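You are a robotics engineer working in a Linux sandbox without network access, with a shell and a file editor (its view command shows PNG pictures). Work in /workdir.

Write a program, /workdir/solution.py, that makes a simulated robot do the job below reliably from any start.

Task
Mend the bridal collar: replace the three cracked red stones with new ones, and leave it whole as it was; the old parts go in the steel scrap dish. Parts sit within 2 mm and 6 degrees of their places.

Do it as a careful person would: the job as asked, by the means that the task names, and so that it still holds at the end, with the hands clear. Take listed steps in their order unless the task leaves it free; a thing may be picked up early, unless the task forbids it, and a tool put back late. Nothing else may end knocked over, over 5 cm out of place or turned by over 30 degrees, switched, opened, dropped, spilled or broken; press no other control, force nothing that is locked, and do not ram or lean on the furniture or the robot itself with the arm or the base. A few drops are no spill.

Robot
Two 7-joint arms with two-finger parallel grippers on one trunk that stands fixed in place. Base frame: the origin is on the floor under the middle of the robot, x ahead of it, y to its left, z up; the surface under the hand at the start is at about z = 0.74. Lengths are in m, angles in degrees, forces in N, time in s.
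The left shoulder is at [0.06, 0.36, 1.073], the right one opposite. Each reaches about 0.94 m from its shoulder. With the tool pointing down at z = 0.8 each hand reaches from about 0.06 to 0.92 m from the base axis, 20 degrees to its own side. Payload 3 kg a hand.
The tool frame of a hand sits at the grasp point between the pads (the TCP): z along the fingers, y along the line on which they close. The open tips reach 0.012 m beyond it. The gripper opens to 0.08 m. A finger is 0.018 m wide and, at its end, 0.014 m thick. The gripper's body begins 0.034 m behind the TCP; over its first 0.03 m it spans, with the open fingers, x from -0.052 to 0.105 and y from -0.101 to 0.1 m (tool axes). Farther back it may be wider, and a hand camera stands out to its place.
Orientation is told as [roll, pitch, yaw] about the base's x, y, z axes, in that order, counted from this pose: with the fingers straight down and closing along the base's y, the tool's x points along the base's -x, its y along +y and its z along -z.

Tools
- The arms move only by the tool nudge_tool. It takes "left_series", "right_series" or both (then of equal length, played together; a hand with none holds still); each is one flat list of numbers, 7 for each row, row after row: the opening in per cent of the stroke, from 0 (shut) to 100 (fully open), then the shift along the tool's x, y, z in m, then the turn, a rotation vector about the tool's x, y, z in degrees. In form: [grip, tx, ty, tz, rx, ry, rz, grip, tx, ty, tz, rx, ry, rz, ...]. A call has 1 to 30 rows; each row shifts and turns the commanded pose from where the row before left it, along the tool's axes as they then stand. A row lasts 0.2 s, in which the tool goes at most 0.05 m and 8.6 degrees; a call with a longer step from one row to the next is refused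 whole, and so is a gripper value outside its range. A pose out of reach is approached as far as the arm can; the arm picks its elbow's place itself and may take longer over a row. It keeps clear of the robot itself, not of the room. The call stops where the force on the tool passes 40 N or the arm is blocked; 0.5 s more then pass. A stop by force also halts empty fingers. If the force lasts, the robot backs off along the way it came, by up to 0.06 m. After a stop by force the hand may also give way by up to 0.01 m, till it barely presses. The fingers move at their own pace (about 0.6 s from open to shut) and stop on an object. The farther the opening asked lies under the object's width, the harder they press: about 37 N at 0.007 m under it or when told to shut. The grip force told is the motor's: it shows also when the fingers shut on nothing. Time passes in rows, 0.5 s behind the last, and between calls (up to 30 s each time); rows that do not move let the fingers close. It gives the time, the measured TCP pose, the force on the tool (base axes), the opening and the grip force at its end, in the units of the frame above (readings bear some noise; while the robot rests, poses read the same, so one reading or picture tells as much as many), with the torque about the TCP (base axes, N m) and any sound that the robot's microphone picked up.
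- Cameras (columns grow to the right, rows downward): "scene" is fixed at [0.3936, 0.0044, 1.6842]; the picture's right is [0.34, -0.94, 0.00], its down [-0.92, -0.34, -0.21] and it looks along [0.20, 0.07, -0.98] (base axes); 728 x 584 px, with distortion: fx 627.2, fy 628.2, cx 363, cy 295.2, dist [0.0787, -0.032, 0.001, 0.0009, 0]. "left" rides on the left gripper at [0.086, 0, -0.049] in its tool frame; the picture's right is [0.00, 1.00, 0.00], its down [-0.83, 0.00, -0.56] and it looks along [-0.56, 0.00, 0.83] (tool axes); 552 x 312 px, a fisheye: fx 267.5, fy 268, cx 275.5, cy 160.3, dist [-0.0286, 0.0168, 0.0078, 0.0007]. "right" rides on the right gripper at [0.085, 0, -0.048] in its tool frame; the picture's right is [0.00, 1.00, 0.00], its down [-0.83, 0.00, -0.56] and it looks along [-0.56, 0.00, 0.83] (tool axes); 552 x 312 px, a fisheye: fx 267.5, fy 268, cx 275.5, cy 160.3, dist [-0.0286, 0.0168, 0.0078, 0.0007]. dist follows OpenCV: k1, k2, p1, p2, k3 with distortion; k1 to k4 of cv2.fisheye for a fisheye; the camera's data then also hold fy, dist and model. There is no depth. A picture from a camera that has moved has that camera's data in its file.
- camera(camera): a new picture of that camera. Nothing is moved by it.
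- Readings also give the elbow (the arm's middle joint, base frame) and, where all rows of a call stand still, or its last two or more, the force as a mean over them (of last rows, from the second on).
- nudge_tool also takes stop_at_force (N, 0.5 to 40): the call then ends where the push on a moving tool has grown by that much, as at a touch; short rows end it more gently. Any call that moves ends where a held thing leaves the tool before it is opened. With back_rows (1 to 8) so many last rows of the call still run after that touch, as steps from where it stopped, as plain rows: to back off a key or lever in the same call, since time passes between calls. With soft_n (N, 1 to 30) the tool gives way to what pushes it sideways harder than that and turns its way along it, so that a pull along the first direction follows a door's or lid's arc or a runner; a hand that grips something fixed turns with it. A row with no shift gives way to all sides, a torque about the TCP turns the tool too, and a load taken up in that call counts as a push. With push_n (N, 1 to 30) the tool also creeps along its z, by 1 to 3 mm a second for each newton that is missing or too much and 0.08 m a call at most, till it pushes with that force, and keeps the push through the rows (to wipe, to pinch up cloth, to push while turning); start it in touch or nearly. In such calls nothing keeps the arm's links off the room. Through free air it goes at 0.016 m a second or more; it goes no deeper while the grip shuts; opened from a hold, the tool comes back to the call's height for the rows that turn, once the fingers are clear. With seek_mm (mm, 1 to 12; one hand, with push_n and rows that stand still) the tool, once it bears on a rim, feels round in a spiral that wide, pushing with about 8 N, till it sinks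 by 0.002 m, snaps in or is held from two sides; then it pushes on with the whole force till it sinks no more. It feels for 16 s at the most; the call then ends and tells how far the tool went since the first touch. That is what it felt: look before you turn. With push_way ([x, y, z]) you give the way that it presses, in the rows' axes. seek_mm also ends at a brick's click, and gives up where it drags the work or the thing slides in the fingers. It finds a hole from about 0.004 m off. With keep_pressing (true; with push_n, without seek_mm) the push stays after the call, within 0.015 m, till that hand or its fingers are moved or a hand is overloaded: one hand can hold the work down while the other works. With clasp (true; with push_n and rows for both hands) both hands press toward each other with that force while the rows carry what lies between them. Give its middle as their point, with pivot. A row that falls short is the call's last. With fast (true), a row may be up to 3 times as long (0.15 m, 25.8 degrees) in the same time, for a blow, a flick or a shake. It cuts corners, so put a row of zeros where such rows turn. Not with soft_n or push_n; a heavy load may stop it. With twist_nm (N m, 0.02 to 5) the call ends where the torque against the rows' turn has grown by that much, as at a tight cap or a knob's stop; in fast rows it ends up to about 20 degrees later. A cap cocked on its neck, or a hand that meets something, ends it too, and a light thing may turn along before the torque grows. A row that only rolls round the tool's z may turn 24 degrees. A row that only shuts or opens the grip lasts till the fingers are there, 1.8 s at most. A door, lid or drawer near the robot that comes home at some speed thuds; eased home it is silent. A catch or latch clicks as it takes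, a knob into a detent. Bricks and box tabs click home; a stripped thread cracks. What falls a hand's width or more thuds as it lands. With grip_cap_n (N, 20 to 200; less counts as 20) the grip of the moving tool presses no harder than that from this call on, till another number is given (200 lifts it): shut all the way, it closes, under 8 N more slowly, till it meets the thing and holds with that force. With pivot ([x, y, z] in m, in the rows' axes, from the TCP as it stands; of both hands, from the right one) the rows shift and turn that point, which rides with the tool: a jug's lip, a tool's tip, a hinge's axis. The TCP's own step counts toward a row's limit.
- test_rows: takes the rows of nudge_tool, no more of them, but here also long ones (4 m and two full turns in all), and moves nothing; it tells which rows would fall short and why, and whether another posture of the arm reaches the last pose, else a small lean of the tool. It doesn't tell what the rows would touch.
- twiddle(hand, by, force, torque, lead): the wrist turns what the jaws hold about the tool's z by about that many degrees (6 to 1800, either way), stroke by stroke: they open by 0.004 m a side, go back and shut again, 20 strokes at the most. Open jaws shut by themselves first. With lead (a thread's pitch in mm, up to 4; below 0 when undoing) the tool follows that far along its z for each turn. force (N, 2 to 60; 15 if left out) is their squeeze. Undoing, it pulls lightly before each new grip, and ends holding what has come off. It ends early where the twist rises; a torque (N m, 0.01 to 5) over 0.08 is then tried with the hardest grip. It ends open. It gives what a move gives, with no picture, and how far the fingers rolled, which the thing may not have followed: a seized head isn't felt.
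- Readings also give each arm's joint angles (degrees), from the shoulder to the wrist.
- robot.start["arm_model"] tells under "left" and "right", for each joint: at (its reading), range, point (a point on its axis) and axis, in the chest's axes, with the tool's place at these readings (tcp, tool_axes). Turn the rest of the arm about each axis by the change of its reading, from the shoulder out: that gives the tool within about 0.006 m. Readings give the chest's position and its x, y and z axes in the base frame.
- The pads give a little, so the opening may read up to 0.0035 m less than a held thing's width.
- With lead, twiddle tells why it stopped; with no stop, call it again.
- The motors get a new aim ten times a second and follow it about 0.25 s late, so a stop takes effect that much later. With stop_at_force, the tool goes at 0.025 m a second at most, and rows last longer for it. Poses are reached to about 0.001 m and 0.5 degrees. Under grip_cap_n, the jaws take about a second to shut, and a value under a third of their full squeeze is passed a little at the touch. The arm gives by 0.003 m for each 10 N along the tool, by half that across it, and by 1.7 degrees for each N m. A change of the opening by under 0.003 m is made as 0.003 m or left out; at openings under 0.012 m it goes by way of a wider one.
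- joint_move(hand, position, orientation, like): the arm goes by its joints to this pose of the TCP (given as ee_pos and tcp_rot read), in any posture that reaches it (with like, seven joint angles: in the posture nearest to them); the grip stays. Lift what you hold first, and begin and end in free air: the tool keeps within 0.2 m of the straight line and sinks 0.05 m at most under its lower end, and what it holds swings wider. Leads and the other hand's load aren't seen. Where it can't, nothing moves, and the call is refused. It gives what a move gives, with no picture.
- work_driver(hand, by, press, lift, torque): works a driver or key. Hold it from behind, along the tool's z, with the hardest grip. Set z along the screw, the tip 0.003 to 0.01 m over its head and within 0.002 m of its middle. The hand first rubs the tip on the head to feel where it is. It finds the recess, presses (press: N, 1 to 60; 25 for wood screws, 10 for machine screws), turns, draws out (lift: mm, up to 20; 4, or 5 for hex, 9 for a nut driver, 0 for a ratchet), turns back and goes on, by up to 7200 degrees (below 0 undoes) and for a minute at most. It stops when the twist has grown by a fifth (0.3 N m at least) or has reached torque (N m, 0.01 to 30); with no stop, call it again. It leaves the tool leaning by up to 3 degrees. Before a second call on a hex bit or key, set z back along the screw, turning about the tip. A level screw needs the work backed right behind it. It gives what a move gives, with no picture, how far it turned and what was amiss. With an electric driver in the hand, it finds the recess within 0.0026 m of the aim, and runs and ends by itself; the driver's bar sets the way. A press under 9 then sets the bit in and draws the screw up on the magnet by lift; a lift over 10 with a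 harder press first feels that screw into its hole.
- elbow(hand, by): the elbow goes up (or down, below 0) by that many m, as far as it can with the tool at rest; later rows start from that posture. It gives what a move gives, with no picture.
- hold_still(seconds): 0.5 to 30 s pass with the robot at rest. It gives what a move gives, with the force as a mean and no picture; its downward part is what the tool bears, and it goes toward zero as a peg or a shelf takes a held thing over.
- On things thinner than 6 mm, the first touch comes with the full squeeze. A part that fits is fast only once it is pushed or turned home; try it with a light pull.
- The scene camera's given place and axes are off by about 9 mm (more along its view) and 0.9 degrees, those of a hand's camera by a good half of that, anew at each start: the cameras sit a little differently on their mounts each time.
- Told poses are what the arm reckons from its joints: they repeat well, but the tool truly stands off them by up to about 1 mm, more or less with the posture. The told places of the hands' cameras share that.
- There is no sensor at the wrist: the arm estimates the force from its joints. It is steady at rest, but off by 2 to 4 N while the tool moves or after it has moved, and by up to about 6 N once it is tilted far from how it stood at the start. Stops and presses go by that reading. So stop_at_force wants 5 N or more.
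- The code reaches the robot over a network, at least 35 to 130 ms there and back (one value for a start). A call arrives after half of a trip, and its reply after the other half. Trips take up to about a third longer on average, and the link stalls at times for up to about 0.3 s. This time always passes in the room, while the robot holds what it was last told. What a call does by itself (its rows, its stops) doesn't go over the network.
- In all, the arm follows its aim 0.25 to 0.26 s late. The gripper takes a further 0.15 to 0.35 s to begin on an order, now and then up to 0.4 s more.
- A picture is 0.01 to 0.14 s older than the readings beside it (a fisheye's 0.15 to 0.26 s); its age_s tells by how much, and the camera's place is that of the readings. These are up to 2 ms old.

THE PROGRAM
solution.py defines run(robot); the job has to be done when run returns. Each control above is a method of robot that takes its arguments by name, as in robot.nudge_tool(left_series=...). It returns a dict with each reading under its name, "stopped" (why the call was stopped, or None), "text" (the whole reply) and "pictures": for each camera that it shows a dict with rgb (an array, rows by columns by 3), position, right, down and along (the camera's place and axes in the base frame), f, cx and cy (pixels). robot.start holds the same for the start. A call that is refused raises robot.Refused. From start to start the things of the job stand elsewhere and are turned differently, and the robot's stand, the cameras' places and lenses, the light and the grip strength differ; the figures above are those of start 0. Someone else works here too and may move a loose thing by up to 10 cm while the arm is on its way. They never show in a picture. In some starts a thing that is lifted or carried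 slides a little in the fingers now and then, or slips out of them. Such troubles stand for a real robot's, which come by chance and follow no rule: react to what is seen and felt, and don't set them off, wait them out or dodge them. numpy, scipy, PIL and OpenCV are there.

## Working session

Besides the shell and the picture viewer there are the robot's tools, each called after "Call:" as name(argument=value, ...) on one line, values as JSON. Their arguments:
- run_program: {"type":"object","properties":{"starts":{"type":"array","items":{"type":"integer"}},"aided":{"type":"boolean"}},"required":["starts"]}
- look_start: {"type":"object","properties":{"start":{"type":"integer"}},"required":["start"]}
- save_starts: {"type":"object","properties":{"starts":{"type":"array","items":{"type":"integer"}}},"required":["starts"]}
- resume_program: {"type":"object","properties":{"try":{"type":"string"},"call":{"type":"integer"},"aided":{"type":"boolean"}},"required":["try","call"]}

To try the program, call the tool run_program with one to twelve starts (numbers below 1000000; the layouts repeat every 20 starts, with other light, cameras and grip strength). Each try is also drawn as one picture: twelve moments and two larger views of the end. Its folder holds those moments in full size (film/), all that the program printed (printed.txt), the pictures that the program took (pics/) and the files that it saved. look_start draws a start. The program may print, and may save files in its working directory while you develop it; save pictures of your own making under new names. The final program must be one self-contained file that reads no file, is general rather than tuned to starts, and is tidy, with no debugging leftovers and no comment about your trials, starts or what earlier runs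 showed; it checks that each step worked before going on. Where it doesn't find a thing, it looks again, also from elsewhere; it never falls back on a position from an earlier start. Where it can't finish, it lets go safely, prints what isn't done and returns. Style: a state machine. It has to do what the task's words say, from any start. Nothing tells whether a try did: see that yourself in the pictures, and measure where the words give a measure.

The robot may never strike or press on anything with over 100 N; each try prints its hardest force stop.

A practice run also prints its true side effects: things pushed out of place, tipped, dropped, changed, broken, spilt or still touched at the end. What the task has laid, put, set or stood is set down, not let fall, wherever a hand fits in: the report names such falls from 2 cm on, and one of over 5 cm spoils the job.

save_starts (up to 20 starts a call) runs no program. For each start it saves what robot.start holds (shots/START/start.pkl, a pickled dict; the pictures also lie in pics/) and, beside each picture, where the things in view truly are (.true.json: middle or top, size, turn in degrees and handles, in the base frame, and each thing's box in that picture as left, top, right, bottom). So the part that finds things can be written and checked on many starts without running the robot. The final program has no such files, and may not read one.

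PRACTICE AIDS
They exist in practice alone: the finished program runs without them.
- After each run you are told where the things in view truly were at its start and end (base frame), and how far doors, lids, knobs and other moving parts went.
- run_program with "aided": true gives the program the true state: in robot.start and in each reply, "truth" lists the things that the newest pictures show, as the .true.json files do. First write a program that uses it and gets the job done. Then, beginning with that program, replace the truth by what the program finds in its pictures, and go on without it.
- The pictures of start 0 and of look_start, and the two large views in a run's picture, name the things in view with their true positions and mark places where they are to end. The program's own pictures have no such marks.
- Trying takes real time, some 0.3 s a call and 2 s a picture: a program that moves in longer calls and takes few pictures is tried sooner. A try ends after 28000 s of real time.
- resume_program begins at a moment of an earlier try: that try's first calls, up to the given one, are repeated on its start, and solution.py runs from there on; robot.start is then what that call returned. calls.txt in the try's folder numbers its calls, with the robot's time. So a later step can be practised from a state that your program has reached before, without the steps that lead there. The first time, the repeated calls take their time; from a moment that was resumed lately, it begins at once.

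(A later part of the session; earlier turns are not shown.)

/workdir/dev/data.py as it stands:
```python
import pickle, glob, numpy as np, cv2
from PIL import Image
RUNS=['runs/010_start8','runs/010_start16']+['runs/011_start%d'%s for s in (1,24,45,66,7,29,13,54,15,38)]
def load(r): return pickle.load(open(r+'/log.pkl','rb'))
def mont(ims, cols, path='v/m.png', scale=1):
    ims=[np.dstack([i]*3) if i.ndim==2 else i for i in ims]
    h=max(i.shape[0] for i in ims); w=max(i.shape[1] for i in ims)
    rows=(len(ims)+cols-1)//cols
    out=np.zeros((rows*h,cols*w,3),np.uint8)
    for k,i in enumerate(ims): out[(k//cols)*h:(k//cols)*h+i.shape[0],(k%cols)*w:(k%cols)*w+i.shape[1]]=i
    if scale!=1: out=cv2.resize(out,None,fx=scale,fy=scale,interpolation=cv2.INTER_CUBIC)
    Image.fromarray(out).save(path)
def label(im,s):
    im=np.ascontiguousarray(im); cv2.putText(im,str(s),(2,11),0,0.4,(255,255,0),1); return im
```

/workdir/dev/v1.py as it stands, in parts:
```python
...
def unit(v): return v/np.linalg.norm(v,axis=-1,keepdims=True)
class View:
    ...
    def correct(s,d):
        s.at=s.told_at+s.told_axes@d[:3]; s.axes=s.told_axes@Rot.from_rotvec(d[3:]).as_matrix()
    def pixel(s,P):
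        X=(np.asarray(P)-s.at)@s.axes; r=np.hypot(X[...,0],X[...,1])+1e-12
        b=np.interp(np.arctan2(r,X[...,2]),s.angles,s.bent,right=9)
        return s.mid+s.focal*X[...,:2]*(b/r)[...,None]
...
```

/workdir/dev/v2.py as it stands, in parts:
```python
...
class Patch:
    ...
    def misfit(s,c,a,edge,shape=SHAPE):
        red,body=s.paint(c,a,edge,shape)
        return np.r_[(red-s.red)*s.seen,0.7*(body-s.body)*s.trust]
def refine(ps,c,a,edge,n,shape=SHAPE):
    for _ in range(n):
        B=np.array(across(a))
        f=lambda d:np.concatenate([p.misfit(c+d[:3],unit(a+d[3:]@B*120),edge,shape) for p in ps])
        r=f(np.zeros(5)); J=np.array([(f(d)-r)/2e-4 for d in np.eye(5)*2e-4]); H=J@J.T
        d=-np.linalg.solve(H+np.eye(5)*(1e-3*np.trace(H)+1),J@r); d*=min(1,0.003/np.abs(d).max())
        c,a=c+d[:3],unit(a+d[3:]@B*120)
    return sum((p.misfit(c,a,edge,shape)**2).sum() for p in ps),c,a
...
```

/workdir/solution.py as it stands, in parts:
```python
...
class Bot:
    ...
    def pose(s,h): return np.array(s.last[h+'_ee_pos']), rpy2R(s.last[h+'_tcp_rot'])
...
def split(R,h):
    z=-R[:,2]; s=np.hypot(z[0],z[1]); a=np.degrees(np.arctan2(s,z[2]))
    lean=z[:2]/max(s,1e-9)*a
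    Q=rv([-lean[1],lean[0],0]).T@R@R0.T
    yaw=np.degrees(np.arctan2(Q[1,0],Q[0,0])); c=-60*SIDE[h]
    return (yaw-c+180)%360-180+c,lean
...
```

View /workdir/v/m.png

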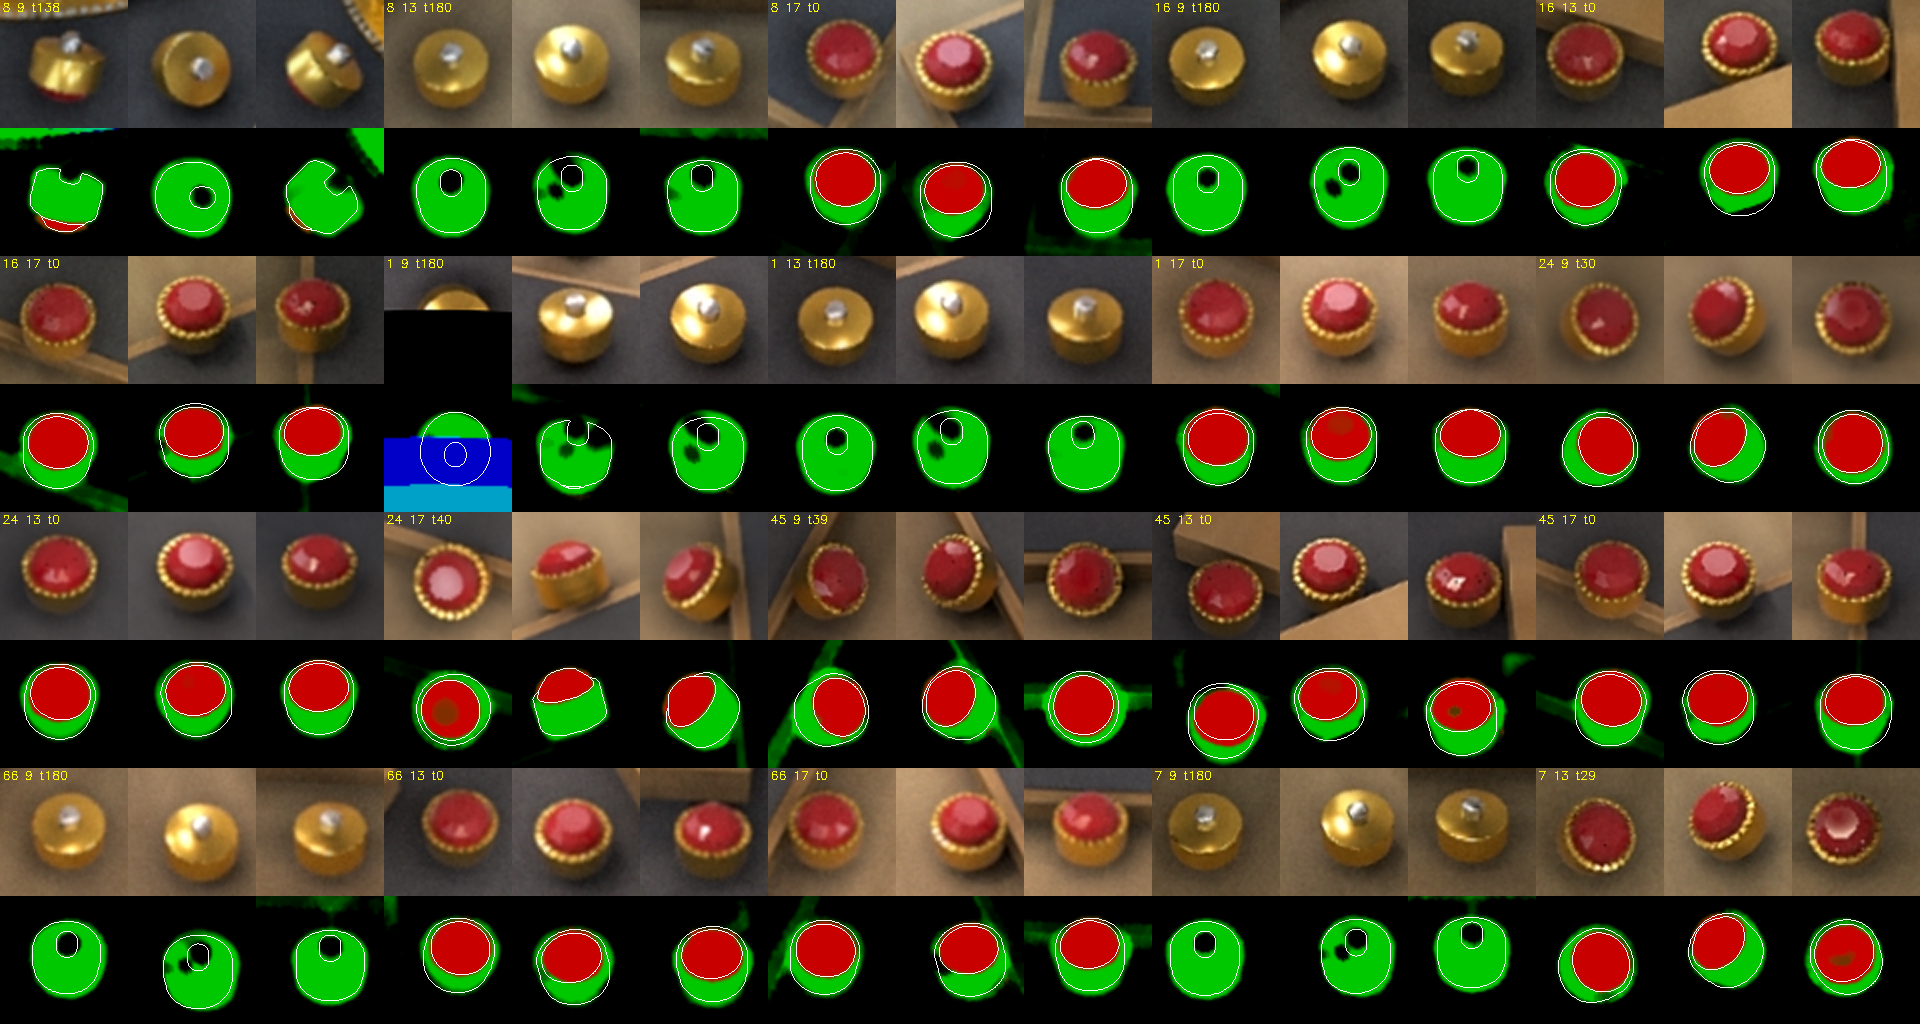

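```bash
cd /workdir; cat > dev/t7.py <<'E'
from data import *
from v2 import *
CAL=pickle.load(open('dev/cal.pkl','rb')); keep=pickle.load(open('dev/stones.pkl','rb'))
items=[]
for r,i,T,c,a in keep:
    if r.endswith('start1') and i==9: continue
    L=load(r); vs=[View(y['pic'],'left') for y in L[i:i+4]]
    for v in vs: v.correct(CAL[r,'left'])
    t=np.radians(T['tilt']); h=unit(a[:2]); a=np.r_[np.sin(t)*h,np.cos(t)]
    items.append([[Patch(v,c) for v in vs],c,a,T])
def mk(p): return np.array([[p[0],p[1]],[p[2],p[3]],[p[4],-0.004],[p[5],0.004],[p[6],-0.004],[p[6],p[7]]])
p=np.array([0.0074,0.0042,0.004,0.0085,0.0086,0.0086,0.0024,-0.008])
for it in range(8):
    H=np.zeros((8,8)); g=np.zeros(8); tot=0
    for item in items:
        ps,c,a,T=item
        f=lambda d:np.concatenate([q.misfit(c+d[:3],a,0.0008,mk(p+d[3:])) for q in ps])
        r=f(np.zeros(11)); J=np.array([(f(d)-r)/1e-4 for d in np.eye(11)*1e-4]); A=J@J.T; b=J@r; tot+=r@r
        K=np.linalg.inv(A[:3,:3]); H+=A[3:,3:]-A[3:,:3]@K@A[:3,3:]; g+=b[3:]-A[3:,:3]@K@b[:3]; item[1]=c-K@b[:3]
    p=p-np.linalg.solve(H,g)*0.7; print((p*1000).round(2),tot.round())
for n in (3,4):
  out=[]
  for ps,c,a,T in items:
    cost,c,a=refine(ps[:n],c,a,0.0008,8,mk(p)); out.append((T['tilt'],np.degrees(np.arccos(a[2])).round(1),((c-T['centre'])[2]*1000).round(1),(cost/n/900).round(2)))
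  print(' '.join('%d:%.0f,%.1f,%.2f'%o for o in sorted(out)))
E
python3 dev/t7.py
```

```text
[ 7.51  4.36  4.85  8.2   8.58  8.93  2.27 -7.78] 9056.0
[ 7.52  4.41  5.38  8.02  8.53  9.16  2.21 -7.61] 7353.0
[ 7.49  4.47  5.67  8.02  8.41  9.32  2.21 -7.38] 6634.0
[ 7.46  4.49  5.9   7.92  8.34  9.39  2.2  -7.25] 6335.0
[ 7.44  4.52  5.97  7.93  8.29  9.43  2.21 -7.14] 6076.0
[ 7.44  4.54  6.    7.96  8.26  9.45  2.21 -7.08] 5994.0
[ 7.43  4.56  6.02  7.98  8.24  9.47  2.21 -7.04] 5958.0
[ 7.43  4.58  6.02  8.    8.22  9.48  2.22 -7.01] 5946.0
0:1,-0.2,0.05 0:1,-0.7,0.05 0:2,-0.4,0.04 0:2,-0.3,0.04 0:2,-0.1,0.03 0:3,0.1,0.04 0:3,0.2,0.02 0:3,-0.5,0.05 0:3,-0.1,0.03 0:3,-0.1,0.03 0:3,0.1,0.03 0:4,-0.3,0.05 0:4,-0.0,0.03 0:4,0.1,0.03 0:5,-0.2,0.05 0:5,0.4,0.03 0:5,-0.2,0.04 0:5,-0.1,0.03 0:6,-0.3,0.10 29:31,-0.7,0.04 30:30,0.1,0.04 30:31,-0.4,0.02 39:39,-0.3,0.08 39:40,-0.3,0.07 39:41,-0.5,0.07 40:39,0.0,0.05 40:40,0.1,0.04 138:141,-0.0,0.08 180:175,1.7,0.04 180:178,2.2,0.04 180:178,2.6,0.08 180:178,1.9,0.05 180:178,1.6,0.04 180:179,1.7,0.04 180:180,1.8,0.03
0:0,-0.3,0.06 0:1,0.1,0.05 0:2,-0.2,0.04 0:2,-0.2,0.05 0:2,-0.4,0.05 0:2,-0.0,0.02 0:3,0.0,0.04 0:3,0.2,0.02 0:3,0.4,0.03 0:3,-0.3,0.05 0:3,0.0,0.03 0:3,0.2,0.03 0:4,-0.1,0.03 0:4,-0.0,0.03 0:4,-0.0,0.05 0:4,0.2,0.09 0:5,0.1,0.05 0:5,0.7,0.04 0:5,-0.1,0.03 29:30,-0.4,0.04 30:30,-0.4,0.03 30:31,0.2,0.03 39:39,-0.4,0.07 39:41,-0.3,0.06 39:42,-0.3,0.06 40:39,-0.0,0.06 40:40,0.0,0.05 138:139,0.0,0.10 180:178,1.6,0.04 180:178,2.3,0.04 180:179,2.4,0.07 180:179,2.1,0.04 180:179,1.7,0.04 180:179,1.8,0.04 180:180,1.9,0.03
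```

```bash
cd /workdir; python3 - <<'E'
s=open('dev/t7.py').read()
s=s.replace("[p[4],-0.004],[p[5],0.004],[p[6],-0.004],[p[6],p[7]]","[p[4],p[8]],[p[5],p[9]],[p[6],p[8]],[p[6],p[7]]").replace("0.0024,-0.008])","0.0024,-0.008,-0.004,0.004])").replace("p=np.array([0.0074,0.0042,0.004,0.0085,0.0086,0.0086","p=np.array([0.0074,0.0045,0.006,0.008,0.0083,0.0094")
s=s.replace("H=np.zeros((8,8)); g=np.zeros(8)","H=np.zeros((10,10)); g=np.zeros(10)").replace("zeros(11)","zeros(13)").replace("eye(11)","eye(13)")
s=s.replace("tot+=r@r","tot+=r@r; A[2,2]+=3e8; b[2]+=3e8*(c[2]-T['centre'][2])")
open('dev/t7.py','w').write(s)
E
python3 dev/t7.py | tail -4
```

```text
[ 7.43  4.43  6.1   7.75  8.09  9.42  2.08 -8.66 -4.81  3.71] 6484.0
[ 7.43  4.43  6.1   7.75  8.08  9.42  2.08 -8.66 -4.82  3.7 ] 6482.0
0:0,-0.5,0.05 0:0,-0.0,0.05 0:2,-0.0,0.04 0:2,-0.2,0.04 0:3,0.2,0.03 0:3,0.5,0.02 0:3,0.4,0.04 0:3,-0.1,0.05 0:4,0.1,0.03 0:4,0.2,0.03 0:4,-0.2,0.05 0:4,0.3,0.03 0:4,0.4,0.03 0:4,0.2,0.03 0:5,0.0,0.05 0:5,0.1,0.03 0:5,0.6,0.04 0:5,-0.0,0.05 0:6,-0.1,0.10 29:30,-0.6,0.04 30:29,0.3,0.03 30:30,-0.2,0.02 39:38,-0.2,0.07 39:39,-0.2,0.07 39:40,-0.4,0.07 40:39,0.3,0.05 40:40,0.3,0.04 138:141,-0.3,0.09 180:175,1.0,0.04 180:177,1.9,0.08 180:177,1.5,0.04 180:178,1.2,0.05 180:178,0.8,0.04 180:178,1.1,0.04 180:180,1.1,0.04
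0:0,-0.1,0.06 0:1,0.3,0.05 0:2,0.0,0.04 0:2,0.0,0.05 0:3,0.2,0.03 0:3,-0.2,0.05 0:3,-0.1,0.04 0:3,0.4,0.02 0:4,0.2,0.03 0:4,0.1,0.03 0:4,0.2,0.03 0:4,0.2,0.04 0:4,0.4,0.03 0:4,0.6,0.03 0:5,0.4,0.09 0:5,0.2,0.05 0:5,0.9,0.04 0:5,0.1,0.03 0:6,0.3,0.05 29:30,-0.3,0.04 30:29,0.3,0.03 30:30,-0.2,0.02 39:38,-0.3,0.07 39:39,-0.2,0.05 39:40,-0.2,0.06 40:39,0.2,0.05 40:40,0.2,0.05 138:139,-0.3,0.10 180:175,1.0,0.04 180:177,1.6,0.04 180:178,1.4,0.04 180:178,1.7,0.07 180:178,1.1,0.04 180:179,1.0,0.04 180:179,1.3,0.03
```

```bash
cd /workdir; cat > dev/t8.py <<'E'
from data import *
from v2 import *
CAL=pickle.load(open('dev/cal.pkl','rb'))
ims=[]
for r in RUNS:
    L=load(r)
    vs=[View(y['pic'],y['cam']) for y in L[:2]]
    for v in vs: v.correct(CAL[r,v.hand])
    xx,yy=np.meshgrid(0.98-np.arange(320)*0.002,0.62-np.arange(560)*0.002,indexing='ij')
    P=np.stack([xx,yy,np.full_like(xx,0.749)],-1)
    I=[cv2.remap(v.rgb,v.pixel(P).astype(np.float32),None,cv2.INTER_LINEAR) for v in vs]
    ims.append(label(np.where((yy>0.0)[...,None],I[0],I[1]),r[9:]))
mont(ims,3)
E
python3 dev/t8.py
```

```text
(no output)
```

View /workdir/v/m.png

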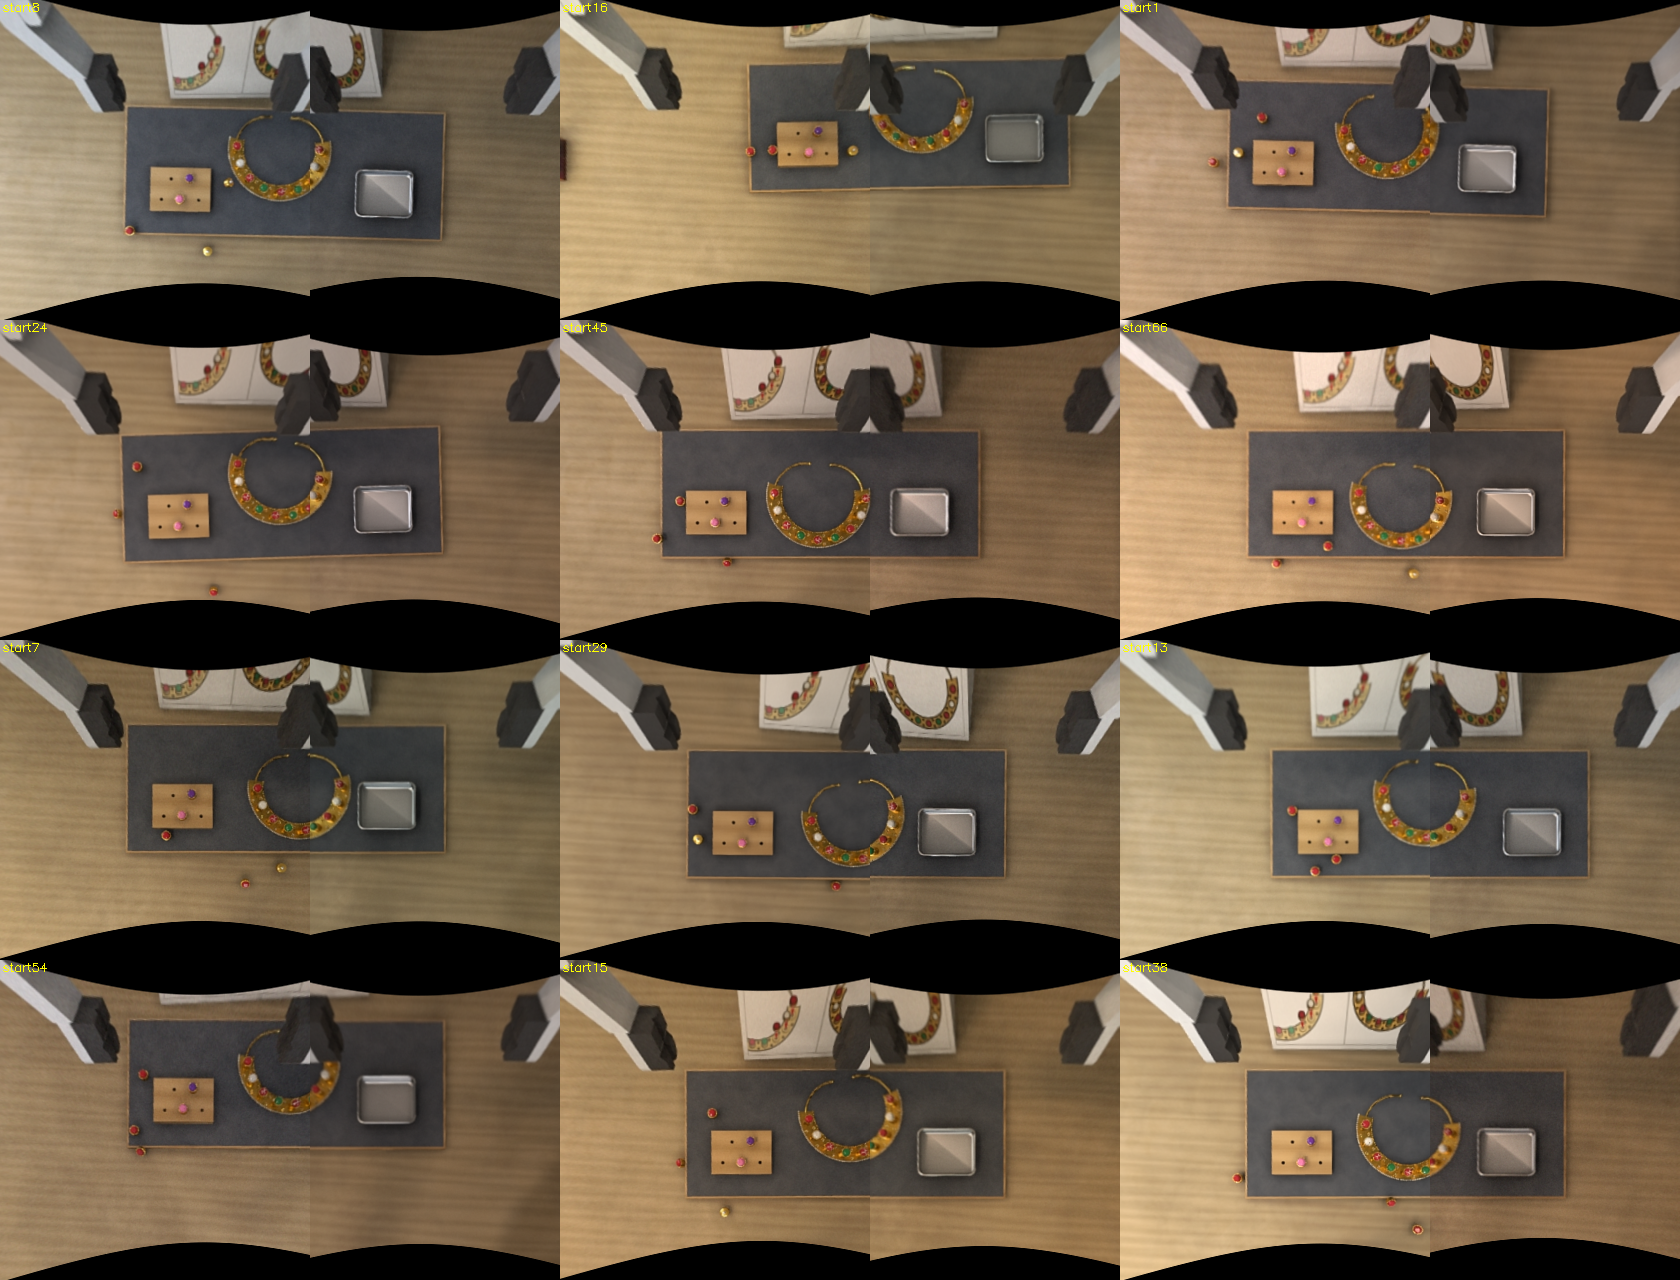

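```bash
mkdir -p /workdir/src; cd /workdir
cat > src/a_base.py <<'E'
"""Mend the bridal collar: pull the cracked red stones, scrap them, and click new ones in.

All seeing is done with the hand cameras, which are first calibrated on the collar itself.
Lengths are in m, angles in rad unless named in degrees, and places in the base frame.
"""
from dataclasses import dataclass

import cv2
import numpy as np
from scipy.optimize import least_squares, minimize
from scipy.spatial.transform import Rotation

HANDS = ("left", "right")
SIDE = {"left": 1, "right": -1}
UP = np.array([0.0, 0.0, 1.0])
DOWNWARD = np.diag([-1.0, 1.0, -1.0])       # tool axes at roll = pitch = yaw = 0
SHOULDER = {hand: np.array([0.06, 0.36 * SIDE[hand], 1.073]) for hand in HANDS}
LENS = np.array([0.0855, 0.0, -0.0485])     # place of a hand camera in its tool frame
GAZE = np.array([-0.5617, 0.0, 0.8273])     # and the way it looks
STROKE = 0.08
TIP = 0.0123                                # the fingertips end this far beyond the TCP

TABLE = 0.74
BOARD = TABLE + 0.009
SEATED = BOARD + 0.0105                     # height of the middle of a stone in its seat
HALF = 0.008                                # from a stone's middle to its top, and to its peg's end
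RING, PITCH = 0.088, np.radians(22)         # the collar's seats lie on this arc
PATTERN = "RWRGRGRWR"                       # red, white and green stones along it
RED_SLOTS = [slot for slot, colour in enumerate(PATTERN) if colour == "R"]
CRACKED = 3
# Pairs of circles (radius, height over the stone's middle) that span gem, collet and peg.
STONE = np.array([[7.4, 4.4], [6.1, 7.8], [8.1, -4.8], [9.4, 3.7], [2.1, -4.8], [2.1, -8.6]]) / 1000


class Setback(Exception):
    """A step has failed in a way that a fresh look may mend."""


def unit(v):
    return v / np.linalg.norm(v, axis=-1, keepdims=True)


def norm(v):
    return np.linalg.norm(v, axis=-1)


def turn(vector):
    return Rotation.from_rotvec(vector).as_matrix()


def heading(angle):
    return np.stack([np.cos(angle), np.sin(angle), np.zeros_like(angle)], -1)


def at_height(point, z):
    return np.array([point[0], point[1], z])


def wrap(angle):
    return (angle + np.pi) % (2 * np.pi) - np.pi


def across(axis):
    """Two unit vectors square to the axis and to each other."""
    first = unit(np.cross(axis, UP if abs(axis[2]) < 0.9 else [1.0, 0.0, 0.0]))
    return np.array([first, np.cross(axis, first)])


def circle(count):
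    return heading(np.arange(count) * 2 * np.pi / count)[:, :2]


def grid(*ranges):
    return np.stack(np.meshgrid(*ranges, indexing="ij"), -1)


def ramp(x, low, high):
    return np.clip((x - low) / (high - low), 0, 1)


def disc(radius):
    return cv2.getStructuringElement(cv2.MORPH_ELLIPSE, (2 * int(radius) + 1,) * 2)


# ---------------------------------------------------------------- things

@dataclass
class Collar:
    pose: np.ndarray        # x, y of the arc's centre, and the bearing of the middle seat

    def outward(self, slot):
        return heading(self.pose[2] + (np.asarray(slot) - 4) * PITCH)

    def seat(self, slot):
        """Where the middle of a stone is when it sits in this slot."""
        return at_height(self.pose, SEATED) + RING * self.outward(slot)

    def distance(self, points):
        """Level distance from the band, and from the wire that closes the ring."""
        offset = points[..., :2] - self.pose[:2]
        past = (abs(wrap(np.arctan2(offset[..., 1], offset[..., 0]) - self.pose[2])) - 4.45 * PITCH) * RING
        radial = abs(norm(offset) - RING)
        return np.maximum(radial - 0.017, past), radial - 0.008


@dataclass
class Box:
    half: tuple             # half lengths of the sides
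    top: float
    pose: np.ndarray = None  # x, y, yaw

    def axes(self):
        return turn(UP * self.pose[2])[:2, :2]

    def local(self, points):
        return (points[..., :2] - self.pose[:2]) @ self.axes()

    def place(self, local, z):
        flat = self.pose[:2] + np.asarray(local) @ self.axes().T
        return np.concatenate([flat, np.broadcast_to(z, flat.shape[:-1])[..., None]], -1)

    def distance(self, points):
        """Level distance from the outline, below zero inside it."""
        over = abs(self.local(points)) - self.half
        return norm(np.maximum(over, 0)) + np.minimum(over.max(-1), 0)


@dataclass(eq=False)
class Stone:
    middle: np.ndarray
    axis: np.ndarray = None  # from the peg to the gem; None until seen from close by
    kind: str = "unknown"    # "new", "cracked", "other", or "unknown" while its gem is hidden

    def tilt(self):
        return np.degrees(np.arccos(np.clip(self.axis[2], -1, 1)))


E
cat > src/b_vision.py <<'E'
# ---------------------------------------------------------------- seeing

class View:
    """A picture of a hand camera with its geometry and its colour measures."""

    def __init__(self, picture, tcp, tool, gap, correction):
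        self.tcp, self.tool = tcp, tool
        self.told_at = np.array(picture["position"], float)
        self.told_axes = Rotation.from_matrix(np.transpose([picture[k] for k in ("right", "down", "along")])).as_matrix()
        self.focal = np.array([picture["f"], picture["fy"]])
        self.centre = np.array([picture["cx"], picture["cy"]])
        self.angles = np.linspace(0, 1.45, 300)
        self.bent = self.angles * np.polyval([*picture["dist"][::-1], 1], self.angles ** 2)
        self.gap = gap
        self.rgb = cv2.GaussianBlur(picture["rgb"].astype(np.float32), (0, 0), 0.6)
        r, g, b = cv2.split(self.rgb)
        self.red = (r - 1.7 * g + 0.7 * b) / (r + 12)
        self.green = (g - r) / (g + 12)
        self.gold = (g - b) / (g + 8)
        self.correct(correction)

    def correct(self, correction):
        """Take the camera to be shifted and turned by this much, in its own axes."""
        self.at = self.told_at + self.told_axes @ correction[:3]
        self.axes = self.told_axes @ turn(correction[3:])
        self.clear = cv2.erode((self.rgb.max(2) > 4).astype(np.uint8), disc(2))
        for side in (-1, 1):
            finger = grid([-0.012, 0.012], [-0.002, 0.016], [TIP, -0.03]).reshape(-1, 3)
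            link = grid([-0.015, 0.015], [0.0, 0.035], [-0.03]).reshape(-1, 3)
            corners = (np.vstack([finger, link]) + [0, self.gap / 2, 0]) * [1, side, 1]
            outline = self.pixel(self.tcp + corners @ self.tool.T).astype(np.int32)
            cv2.fillConvexPoly(self.clear, cv2.convexHull(outline), 0)

    def pixel(self, points):
        local = (points - self.at) @ self.axes
        radius = norm(local[..., :2]) + 1e-12
        bent = np.interp(np.arctan2(radius, local[..., 2]), self.angles, self.bent, right=9)
        return self.centre + self.focal * local[..., :2] * (bent / radius)[..., None]

    def ray(self, pixels):
        """Unit rays in the camera's own axes."""
        flat = (pixels - self.centre) / self.focal
        bent = norm(flat) + 1e-12
        angle = np.interp(bent, self.bent, self.angles)
        return np.concatenate([flat * (np.sin(angle) / bent)[..., None], np.cos(angle)[..., None]], -1)

    def sample(self, points, *images):
        """The images' values where a grid of points shows, and whether it shows at all."""
        where = self.pixel(points).astype(np.float32)
        seen = cv2.remap(self.clear, where, None, cv2.INTER_NEAREST) > 0
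        return [cv2.remap(image, where, None, cv2.INTER_LINEAR) for image in images] + [seen]

    def shows(self, point, margin=0.011):
        return self.sample((point + margin * circle(8) @ across(unit(point - self.at)))[None])[0].all()


def blobs(view, measure, level):
    """Convex patches where a colour measure is high: (ray to the middle, angular radius, outline)."""
    mask = (cv2.resize(measure, None, fx=2, fy=2) > level).astype(np.uint8)
    mask = cv2.morphologyEx(cv2.morphologyEx(mask, cv2.MORPH_OPEN, np.ones((3, 3))), cv2.MORPH_CLOSE, disc(3))
    for contour in cv2.findContours(mask, cv2.RETR_EXTERNAL, cv2.CHAIN_APPROX_SIMPLE)[0]:
        outline = (cv2.convexHull(contour)[:, 0] - 0.5) / 2
        if cv2.contourArea(outline.astype(np.float32)) < 12:
            continue
        rays = view.ray(outline)
        middle = unit(rays.mean(0))
        rays /= (rays @ middle)[:, None]
        after = np.roll(rays, -1, 0)
        areas = abs(np.cross(rays - middle, after - middle) @ middle) / 2
        yield unit(areas @ (rays + after + middle)), np.sqrt(areas.sum() / np.pi), outline


def gem_rise(slant):
    """How high over a stone's middle the centre of its gem seems to be, seen at this slant."""
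    return np.interp(np.degrees(slant), [20, 35, 50, 65], [0.0042, 0.0047, 0.0052, 0.0055])


@dataclass
class Gem:
    colour: str
    ray: np.ndarray         # in the camera's own axes
    place: np.ndarray       # of its stone's middle, if that sits in the collar
    error: float            # how far off that may be


def find_gems(view):
    """Red and green patches of the size that a gem in the collar would have."""
    gems = []
    for colour, measure, level in (("R", view.red, 0.27), ("G", view.green, 0.2)):
        for ray, size, _ in blobs(view, measure, level):
            way = view.axes @ ray
            slant = np.arccos(-way[2])
            if slant > 1.25:
                continue
            distance = (SEATED + gem_rise(slant) - view.at[2]) / way[2]
            place = view.at + distance * way
            share = size * distance / (0.0072 * np.cos(0.85 * slant) ** 0.45)
            if 0.7 < share < 1.25 and view.shows(place, 0.008):
                error = (0.0001 + 0.0012 * distance + 0.003 * max(0.9 - share, 0)) / np.cos(slant)
                gems.append(Gem(colour, ray, at_height(place, SEATED), error))
    return gems


def match_gems(collar, gems, within):
    """Pairs of slot and gem that agree in colour and place."""
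    pairs = []
    for slot, (colour, seat) in enumerate(zip(PATTERN, collar.seat(range(9)))):
        near = [gem for gem in gems if gem.colour == colour and norm(gem.place - seat) < within + 3 * gem.error]
        if near:
            pairs.append((slot, min(near, key=lambda gem: norm(gem.place - seat))))
    return pairs


def fit_collar(collar, gems, within):
    """The collar's pose refined on the gems about it, and the pairs that bear it out."""
    prior = collar.pose

    def misfit(pose):
        seats = Collar(pose).seat([slot for slot, _ in pairs])
        off = [(seat - gem.place)[:2] / gem.error for seat, (_, gem) in zip(seats, pairs)]
        return np.r_[np.ravel(off), (pose - prior) / [0.01, 0.01, 0.05]]

    for limit in (within, within / 2, within / 4):
        pairs = match_gems(collar, gems, limit)
        if len(pairs) < 2:
            return collar, []
        collar = Collar(least_squares(misfit, collar.pose, loss="soft_l1", x_scale=[0.001, 0.001, 0.01]).x)
    return collar, pairs


def find_collar(view):
    """Search a whole picture for the collar's pattern of gems; None if it isn't there."""
    gems, best = find_gems(view), (4, None)
    for anchor in (gem for gem in gems if gem.colour == "G"):
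        for other in (gem for gem in gems if gem is not anchor):
            span = other.place - anchor.place
            for first, second in ((3, 5), (3, 0), (3, 6), (5, 2), (5, 8)):
                model = Collar(np.zeros(3))
                chord = model.seat(second) - model.seat(first)
                if other.colour != PATTERN[second] or abs(norm(span) / norm(chord) - 1) > 0.12:
                    continue
                model.pose[2] = np.arctan2(span[1], span[0]) - np.arctan2(chord[1], chord[0])
                model.pose[:2] = (anchor.place - model.seat(first))[:2]
                collar, pairs = fit_collar(model, gems, 0.012)
                if len(pairs) > best[0]:
                    best = (len(pairs), collar)
    return best[1]


def calibrate(views, collar):
    """The shift and turn of a camera on its mount that make all its views of the collar agree."""
    gems = [find_gems(view) for view in views]
    seen = [(i, slot, gem.ray) for i, some in enumerate(gems) for slot, gem in fit_collar(collar, some, 0.016)[1]]
    if len(seen) < 4 * len(views):
        raise Setback("too few gems were seen to calibrate a camera")
    index, slots, rays = map(np.array, zip(*seen))
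    at, axes = np.array([v.told_at for v in views])[index], np.array([v.told_axes for v in views])[index]

    def misfit(p):
        play = p[9:].reshape(-1, 3)     # each posture has a small error of its own
        ways = np.einsum("nij,nj->ni", axes @ turn(p[3:6]), rays)
        to_gem = Collar(p[6:9]).seat(slots) + gem_rise(np.arccos(-ways[:, 2]))[:, None] * UP
        to_gem -= at + axes @ p[:3] + play[index]
        off = np.cross(to_gem, ways) / (0.0001 + 0.001 * norm(to_gem))[:, None]
        return np.r_[p[:3] / 0.005, p[3:6] / 0.009, p[9:] / 0.0004, off.ravel()]

    start = np.r_[np.zeros(6), collar.pose, np.zeros(3 * len(views))]
    fit = least_squares(misfit, start, loss="soft_l1", f_scale=1.5, x_scale=0.001)
    if np.percentile(abs(fit.fun), 85) > 2.5 or abs(fit.x[9:]).max() > 0.003:
        raise Setback("the views of the collar don't agree")
    correction = fit.x[:6]
    for view in views:
        view.correct(correction)
    correction[0] -= np.median([finger_midline(view) for view in views])
    return correction, Collar(fit.x[6:9])


def finger_midline(view):
    """Where along the tool's y the middle between the fingers seems to be, from the backs of their pads."""
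    offsets, edges = np.arange(-0.004, 0.004, 0.0001), []
    for side in (-1, 1):
        strip = grid([0.009], side * (view.gap / 2 + 0.0082 + offsets), np.linspace(-0.002, 0.005, 8))[0]
        light = view.sample(view.tcp + strip @ view.tool.T, view.rgb)[0].mean((1, 2))
        rise = np.maximum(np.gradient(light), 0) ** 3
        edges.append(side * (rise @ offsets) / (rise.sum() + 1e-9))
    return np.mean(edges)


def gem_face(view, stone):
    """The colours over the middle of a stone's gem, or None where the view doesn't show it well."""
    top = stone.middle + 0.0068 * stone.axis
    if unit(view.at - top) @ stone.axis < 0.6 or norm(view.at - top) > 0.24 or not view.shows(top, 0.008):
        return None
    flat = grid(*[np.linspace(-0.0075, 0.0075, 41)] * 2)
    return view.sample(top + flat @ across(stone.axis), view.rgb)[0], norm(flat) < 0.005


def crack_score(views, stone):
    """The share of a gem that thin pale lines cover; glints pass from view to view, cracks stay."""
    shares = []
    for face in filter(None, (gem_face(view, stone) for view in views)):
        rgb, inside = face
        pale = cv2.morphologyEx(rgb[..., 1] / (rgb[..., 0] + 5), cv2.MORPH_TOPHAT, disc(4))
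        shares.append((pale[inside] > 0.12).mean())
    return np.median(shares) if shares else None


def kind_of(views, stone):
    faces = list(filter(None, (gem_face(view, stone) for view in views)))
    if not faces:
        return "unknown"
    r, g, b = np.median(np.vstack([rgb[inside] for rgb, inside in faces]), 0)
    if r < 1.4 * g or b - g > 0.19 * (r - g):
        return "other"
    return "cracked" if crack_score(views, stone) > 0.13 else "new"


def stone_maps(view, points, step):
    """Over a grid of points: how much is gem, how much is stone of any part, and where each can be told."""
    red, gold, seen = view.sample(points, view.red, view.gold)
    fine, wide = disc(max(0.0012 / step, 1)), disc(0.012 / step)
    gem = ramp(cv2.morphologyEx(red, cv2.MORPH_CLOSE, fine), 0.12, 0.42)
    warm = cv2.morphologyEx(np.maximum(gold, 0.7 * gem - 0.1), cv2.MORPH_CLOSE, fine)
    lowest = cv2.erode(np.where(seen, cv2.GaussianBlur(warm, (0, 0), 0.001 / step), np.float32(1)), wide)
    ground = cv2.dilate(np.where(seen, lowest, np.float32(-1)), wide)
    body = np.maximum(ramp((warm - ground) / np.maximum(0.55 - ground, 0.1), 0.2, 0.75), gem)
    return gem * seen, body * seen, seen, ramp(ground, 0.52, 0.42) * seen


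def spot_stones(view, collar, middle, radius):
    """Places within a square about the middle where something like a loose stone shows, likeliest first."""
    step = 0.0015
    span = np.arange(-radius - 0.03, radius + 0.03, step)
    points = grid(middle[0] + span, middle[1] + span, [BOARD + 0.005])[:, :, 0]
    _, body, seen, _ = stone_maps(view, points, step)
    ways = unit(points - view.at)
    for z in (BOARD, BOARD + 0.009, BOARD + 0.017):
        body[collar.distance(view.at + ways * ((z - view.at[2]) / ways[..., 2:]))[0] < (z == BOARD) * 0.006 - 0.005] = 0
    reach = norm(grid(*[np.arange(-13, 14) * step] * 2))
    core, ring = reach < 0.008, (reach > 0.015) & (reach < 0.0195)
    score = cv2.filter2D(body.astype(np.float32), -1, core / core.sum() - ring / ring.sum())
    peaks = (score == cv2.dilate(score, disc(9))) & (score > 0.45) & (ways[..., 2] < -0.4)
    peaks &= (abs(points - middle)[..., :2].max(-1) < radius) & (cv2.erode(seen.astype(np.uint8), disc(6)) > 0)
    return list(points[peaks][np.argsort(-score[peaks])])


class Patch:
    """The part of a view about a stone, against which a model of the stone is held."""
    STEP, WAYS, RIM = 0.0005, circle(24).astype(np.float32), circle(20)

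    def __init__(self, view, middle):
        self.at, self.distance = view.at, norm(middle - view.at)
        way = unit(middle - view.at)
        self.axes = np.vstack([across(way), way]).T
        flat = grid(*[np.arange(-64, 64) * self.STEP] * 2)
        maps = stone_maps(view, middle + flat @ self.axes[:, :2].T, self.STEP)
        self.gem, self.body, self.gem_weight, self.body_weight = (m[32:-32, 32:-32].ravel() for m in maps)
        self.extent = self.WAYS @ flat[32:-32, 32:-32].reshape(-1, 2).T.astype(np.float32)

    def misfit(self, middle, axis, blur):
        rims = middle + STONE[:, 1, None, None] * axis + STONE[:, 0, None, None] * (self.RIM @ across(axis))
        local = (rims - self.at) @ self.axes
        flat = local[..., :2] * self.distance / local[..., 2:]
        extent = (flat.reshape(3, -1, 2) @ self.WAYS.T).max(1).astype(np.float32)
        gem, collet, peg = ramp((self.extent - extent[..., None]).max(1), blur, -blur)
        body, side = np.maximum(gem, collet), (self.at - middle) @ axis
        if side < 0:
            gem, body = gem * (1 - collet), body * (1 - peg)
        return np.r_[(gem - self.gem) * self.gem_weight, 0.7 * (body - self.body) * self.body_weight]


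def settle(patches, middle, axis, blur, rounds, free=5):
    """Move the model stone towards what the patches show, in the first so many of x, y, z and two tilts."""
    def moved(step):
        return middle + step[:3], unit(axis + step[3:] @ across(axis) / HALF)

    def misfit(step):
        return np.concatenate([patch.misfit(*moved(step), blur) for patch in patches])

    for _ in range(rounds):
        here = misfit(np.zeros(5))
        slopes = np.array([(misfit(step) - here) / 0.0002 for step in np.eye(5)[:free] * 0.0002])
        normal = slopes @ slopes.T
        step = -np.linalg.solve(normal + np.eye(free) * (0.001 * np.trace(normal) + 1), slopes @ here)
        middle, axis = moved(np.r_[step * min(1, 0.003 / (abs(step).max() + 1e-9)), np.zeros(5 - free)])
    return (misfit(np.zeros(5)) ** 2).sum() / (900 * len(patches)), middle, axis


def fit_stone(views, guess):
    """The stone that several views show near the guess, however it lies; None if they show none."""
    guess = settle([Patch(view, guess) for view in views], guess, UP, 0.004, 4, free=3)[1]
    patches = [Patch(view, guess) for view in views]
    axes = [UP, -UP] + [np.r_[np.sin(t) * way, np.cos(t)] for t in np.radians([40, 90, 135]) for way in circle(6)]
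    rough = sorted((settle(patches, guess, axis, 0.0015, 2) for axis in axes), key=lambda fit: fit[0])
    cost, middle, axis = min((settle(patches, *fit[1:], 0.0008, 8) for fit in rough[:3]), key=lambda fit: fit[0])
    if cost > 0.24 or not TABLE + 0.003 < middle[2] < BOARD + 0.03 or min(p.body.sum() for p in patches) < 300:
        return None
    stone = Stone(middle, UP if axis[2] > 0.96 else -UP if axis[2] < -0.96 else axis)
    if abs(stone.axis[2]) == 1:
        stone.middle = settle(patches, middle, stone.axis, 0.0008, 3, free=3)[1]
    stone.kind = kind_of(views, stone)
    return stone


def follow_stone(view, stone):
    """The level shift of a known stone that one more view shows; None if it is no longer there like that."""
    patch = [Patch(view, stone.middle)]
    middle = settle(patch, stone.middle, stone.axis, 0.002, 2, free=2)[1]
    cost, middle, _ = settle(patch, middle, stone.axis, 0.0008, 4, free=2)
    if cost > 0.3 or patch[0].body.sum() < 300 or norm(middle - stone.middle) > 0.004:
        return None
    return middle - stone.middle


def woodiness(view):
    return ramp(view.gold, 0.08, 0.24)


def steeliness(view, board):
    floor = board.place(grid(*[np.linspace(-h, h, 30) for h in board.half]), BOARD)
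    light, wood = view.rgb.mean(2), woodiness(view)
    values, woody, seen = view.sample(floor, light, wood)
    level = np.percentile(values[seen & (woody < 0.5)], 40) if (seen & (woody < 0.5)).any() else 255
    return (ramp(light / level, 1.15, 1.5) * (1 - wood)).astype(np.float32)


def find_box(box, views, measures, middle, radius):
    """Search about the middle for the box, over which the measures are high; says whether it was found."""
    step = 0.004
    span = np.arange(-radius, radius, step)
    points = grid(middle[0] + span, middle[1] + span, [box.top])[:, :, 0]
    total, weight = 0, 1e-9
    for view, measure in zip(views, measures):
        values, seen = view.sample(points, measure)
        share = seen * unit(view.at - points)[..., 2] ** 6
        total, weight = total + share * (values - 0.5), weight + share
    picture, best = (total / weight).astype(np.float32), (0.55, None)
    size = int((norm(np.array(box.half)) + 0.016) / step)
    cells = grid(*[np.arange(-size, size + 1) * step] * 2)
    for yaw in np.radians(np.arange(-90, 90, 5)):
        distance = Box(box.half, box.top, np.array([0, 0, yaw])).distance(cells)
        inside, outside = (distance < 0) & (distance > -0.03), (distance > 0) & (distance < 0.016)
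        score = cv2.filter2D(picture, -1, inside / inside.sum() - outside / outside.sum(), borderType=cv2.BORDER_CONSTANT)
        if score.max() > best[0]:
            best = (score.max(), np.r_[points[np.unravel_index(score.argmax(), score.shape)][:2], yaw])
    if best[1] is not None:
        box.pose = best[1]
        trim_box(box, views, measures)
    return best[1] is not None


def trim_box(box, views, measures):
    """Set the box's edges on the outline that the views show: far edges at its top, near ones at its foot."""
    along = np.linspace(-0.85, 0.85, 24)[None, :, None]
    normals = np.array([[1, 0], [0, 1], [-1, 0], [0, -1]])[:, None]
    edges = (normals + along * normals[..., ::-1]) * box.half
    scale = np.array([0.001, 0.001, 0.001 / max(box.half)])

    def dullness(step, start, width):
        trial, contrast = Box(box.half, box.top, start + step * scale), 0
        for view, measure in zip(views, measures):
            near = ((trial.local(view.at) - edges) * normals).sum(-1) > 0
            sides = [view.sample(trial.place(edges + d * width * normals, np.where(near, BOARD, box.top)), measure)
                     for d in (-1, -0.4, 0.4, 1)]
            seen = sides[0][1] & sides[3][1]
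            contrast += ((sides[0][0] + sides[1][0] - sides[2][0] - sides[3][0]) * seen).sum()
        return -contrast

    for width in (0.008, 0.002):
        simplex = np.vstack([np.zeros(3), np.eye(3) * width * 600])
        options = {"initial_simplex": simplex, "xatol": 0.1, "fatol": 1}
        box.pose = box.pose + scale * minimize(dullness, np.zeros(3), (box.pose, width), "Nelder-Mead", options=options).x


E
cat > dev/vis.py <<'E'
import sys,types
from data import *
src=open('src/a_base.py').read()+open('src/b_vision.py').read()
open('/tmp/solv.py','w').write(src); sys.path.insert(0,'/tmp')
from solv import *
def rpy(r): return Rotation.from_euler('xyz',r,degrees=True).as_matrix()@DOWNWARD
def mk(x,corr=np.zeros(6)):
    h=x['cam']; return View(x['pic'],np.array(x[h+'_ee_pos']),rpy(x[h+'_tcp_rot']),x[h+'_finger_gap'],corr)
E
cat > dev/t9.py <<'E'
from vis import *
import time
TS=dict(pickle.load(open('dev/truthslots.pkl','rb'))); CAL={}; ims=[]; COL={}
for r in RUNS:
    L=load(r); t0=time.time()
    sv=[mk(x) for x in L[:2]]
    cols=[find_collar(v) for v in sv]
    s=f'{r[9:]:8s}'+' '.join('None' if c is None else str(((c.seat(range(9))-TS[r])[:,:2].mean(0)*1000).round(0)) for c in cols)
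    col=cols[0] or cols[1]
    for h,v in zip(HANDS,sv):
        vs=[mk(x) for x in L if x['cam']==h and x['tag']=='cal']
        c0=find_collar(vs[0])
        try: CAL[r,h],c=calibrate(vs,c0)
        except Setback as e: print(e); continue
        if h=='left': col=c
        v.correct(CAL[r,h])
        for u in vs: u.correct(CAL[r,h])
        sh=mk([x for x in L if x['cam']==h and x['tag']=='shut'][0],CAL[r,h])
        s+=f' {h[0]} mid {finger_midline(sh)*1000:.2f} sd {np.std([finger_midline(u) for u in vs])*1000:.2f} '
        s+=' '.join('%.2f'%(crack_score(vs,Stone(c.seat(k),UP)) or 0) for k in RED_SLOTS)
    COL[r]=col
    t1=time.time()
    board,block,dish=Box((0.122,0.314),BOARD),Box((0.042,0.058),BOARD+0.012),Box((0.045,0.055),BOARD+0.018)
    f=[find_box(board,sv,[1-woodiness(v) for v in sv],col.pose,0.55), find_box(block,sv,[woodiness(v) for v in sv],board.pose,0.42), find_box(dish,sv,[steeliness(v,board) for v in sv],board.pose,0.42)]
    t2=time.time()
    sp=[spot_stones(v,col,np.array([0.62,0.1,0]),0.45) for v in sv]
    d=[t for x in L for t in x.get('truth',[]) if t['name']=='dish'][0]
    print(s,f,((dish.pose[:2]-d['top'][:2])*1000).round(),'t %.1f %.1f %.1f'%(t1-t0,t2-t1,time.time()-t2))
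    xx,yy=np.meshgrid(0.98-np.arange(320)*0.002,0.66-np.arange(560)*0.002,indexing='ij')
    P=np.stack([xx,yy,np.full_like(xx,0.755)],-1)
    I=[v.sample(P,v.rgb) for v in sv]; I=[a*(0.4+0.6*b[...,None]) for a,b in I]
    I=np.where((yy>-0.0)[...,None],I[0],I[1]).astype(np.uint8)
    for b in(board,block,dish):
        if b.pose is not None: I[abs(b.distance(P))<0.001]=(0,255,255)
    dd=col.distance(P); I[abs(dd[0])<0.001]=(0,255,0)
    for k,ps in enumerate(sp):
        for p in ps: cv2.circle(I,(int((0.66-p[1])/0.002),int((0.98-p[0])/0.002)),9+3*k,(255,255*k,255-255*k),1)
    ims.append(label(I,r[9:]))
pickle.dump(CAL,open('dev/cal.pkl','wb')); pickle.dump({k:v.pose for k,v in COL.items()},open('dev/col.pkl','wb'))
mont(ims,3)
E
python3 dev/t9.py
```

```text
start8  [-3.  9.] None l mid 0.25 sd 0.30 0.00 0.42 0.29 0.00 0.03 r mid 1.26 sd 0.62 0.00 0.00 0.25 0.00 0.35 [True, True, True] [1. 2.] t 0.8 0.5 0.3
start16 [-3.  5.] [  6. -37.] l mid -0.79 sd 0.49 0.02 0.44 0.31 0.00 0.10 r mid -0.59 sd 0.56 0.00 0.00 0.10 0.00 0.37 [True, True, True] [ 6. -1.] t 0.7 0.5 0.3
too few gems were seen to calibrate a cameraTraceback (most recent call last):
  File "/workdir/dev/t9.py", line 24, in <module>
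    f=[find_box(board,sv,[1-woodiness(v) for v in sv],col.pose,0.55), find_box(block,sv,[woodiness(v) for v in sv],board.pose,0.42), find_box(dish,sv,[steeliness(v,board) for v in sv],board.pose,0.42)]
                                                                      ~~~~~~~~^^^^^^^^^^^^^^^^^^^^^^^^^^^^^^^^^^^^^^^^^^^^^^^^^^^^^
  File "/tmp/solv.py", line 468, in find_box
    points = grid(middle[0] + span, middle[1] + span, [box.top])[:, :, 0]
                  ~~~~~~^^^
TypeError: 'NoneType' object is not subscriptable
```

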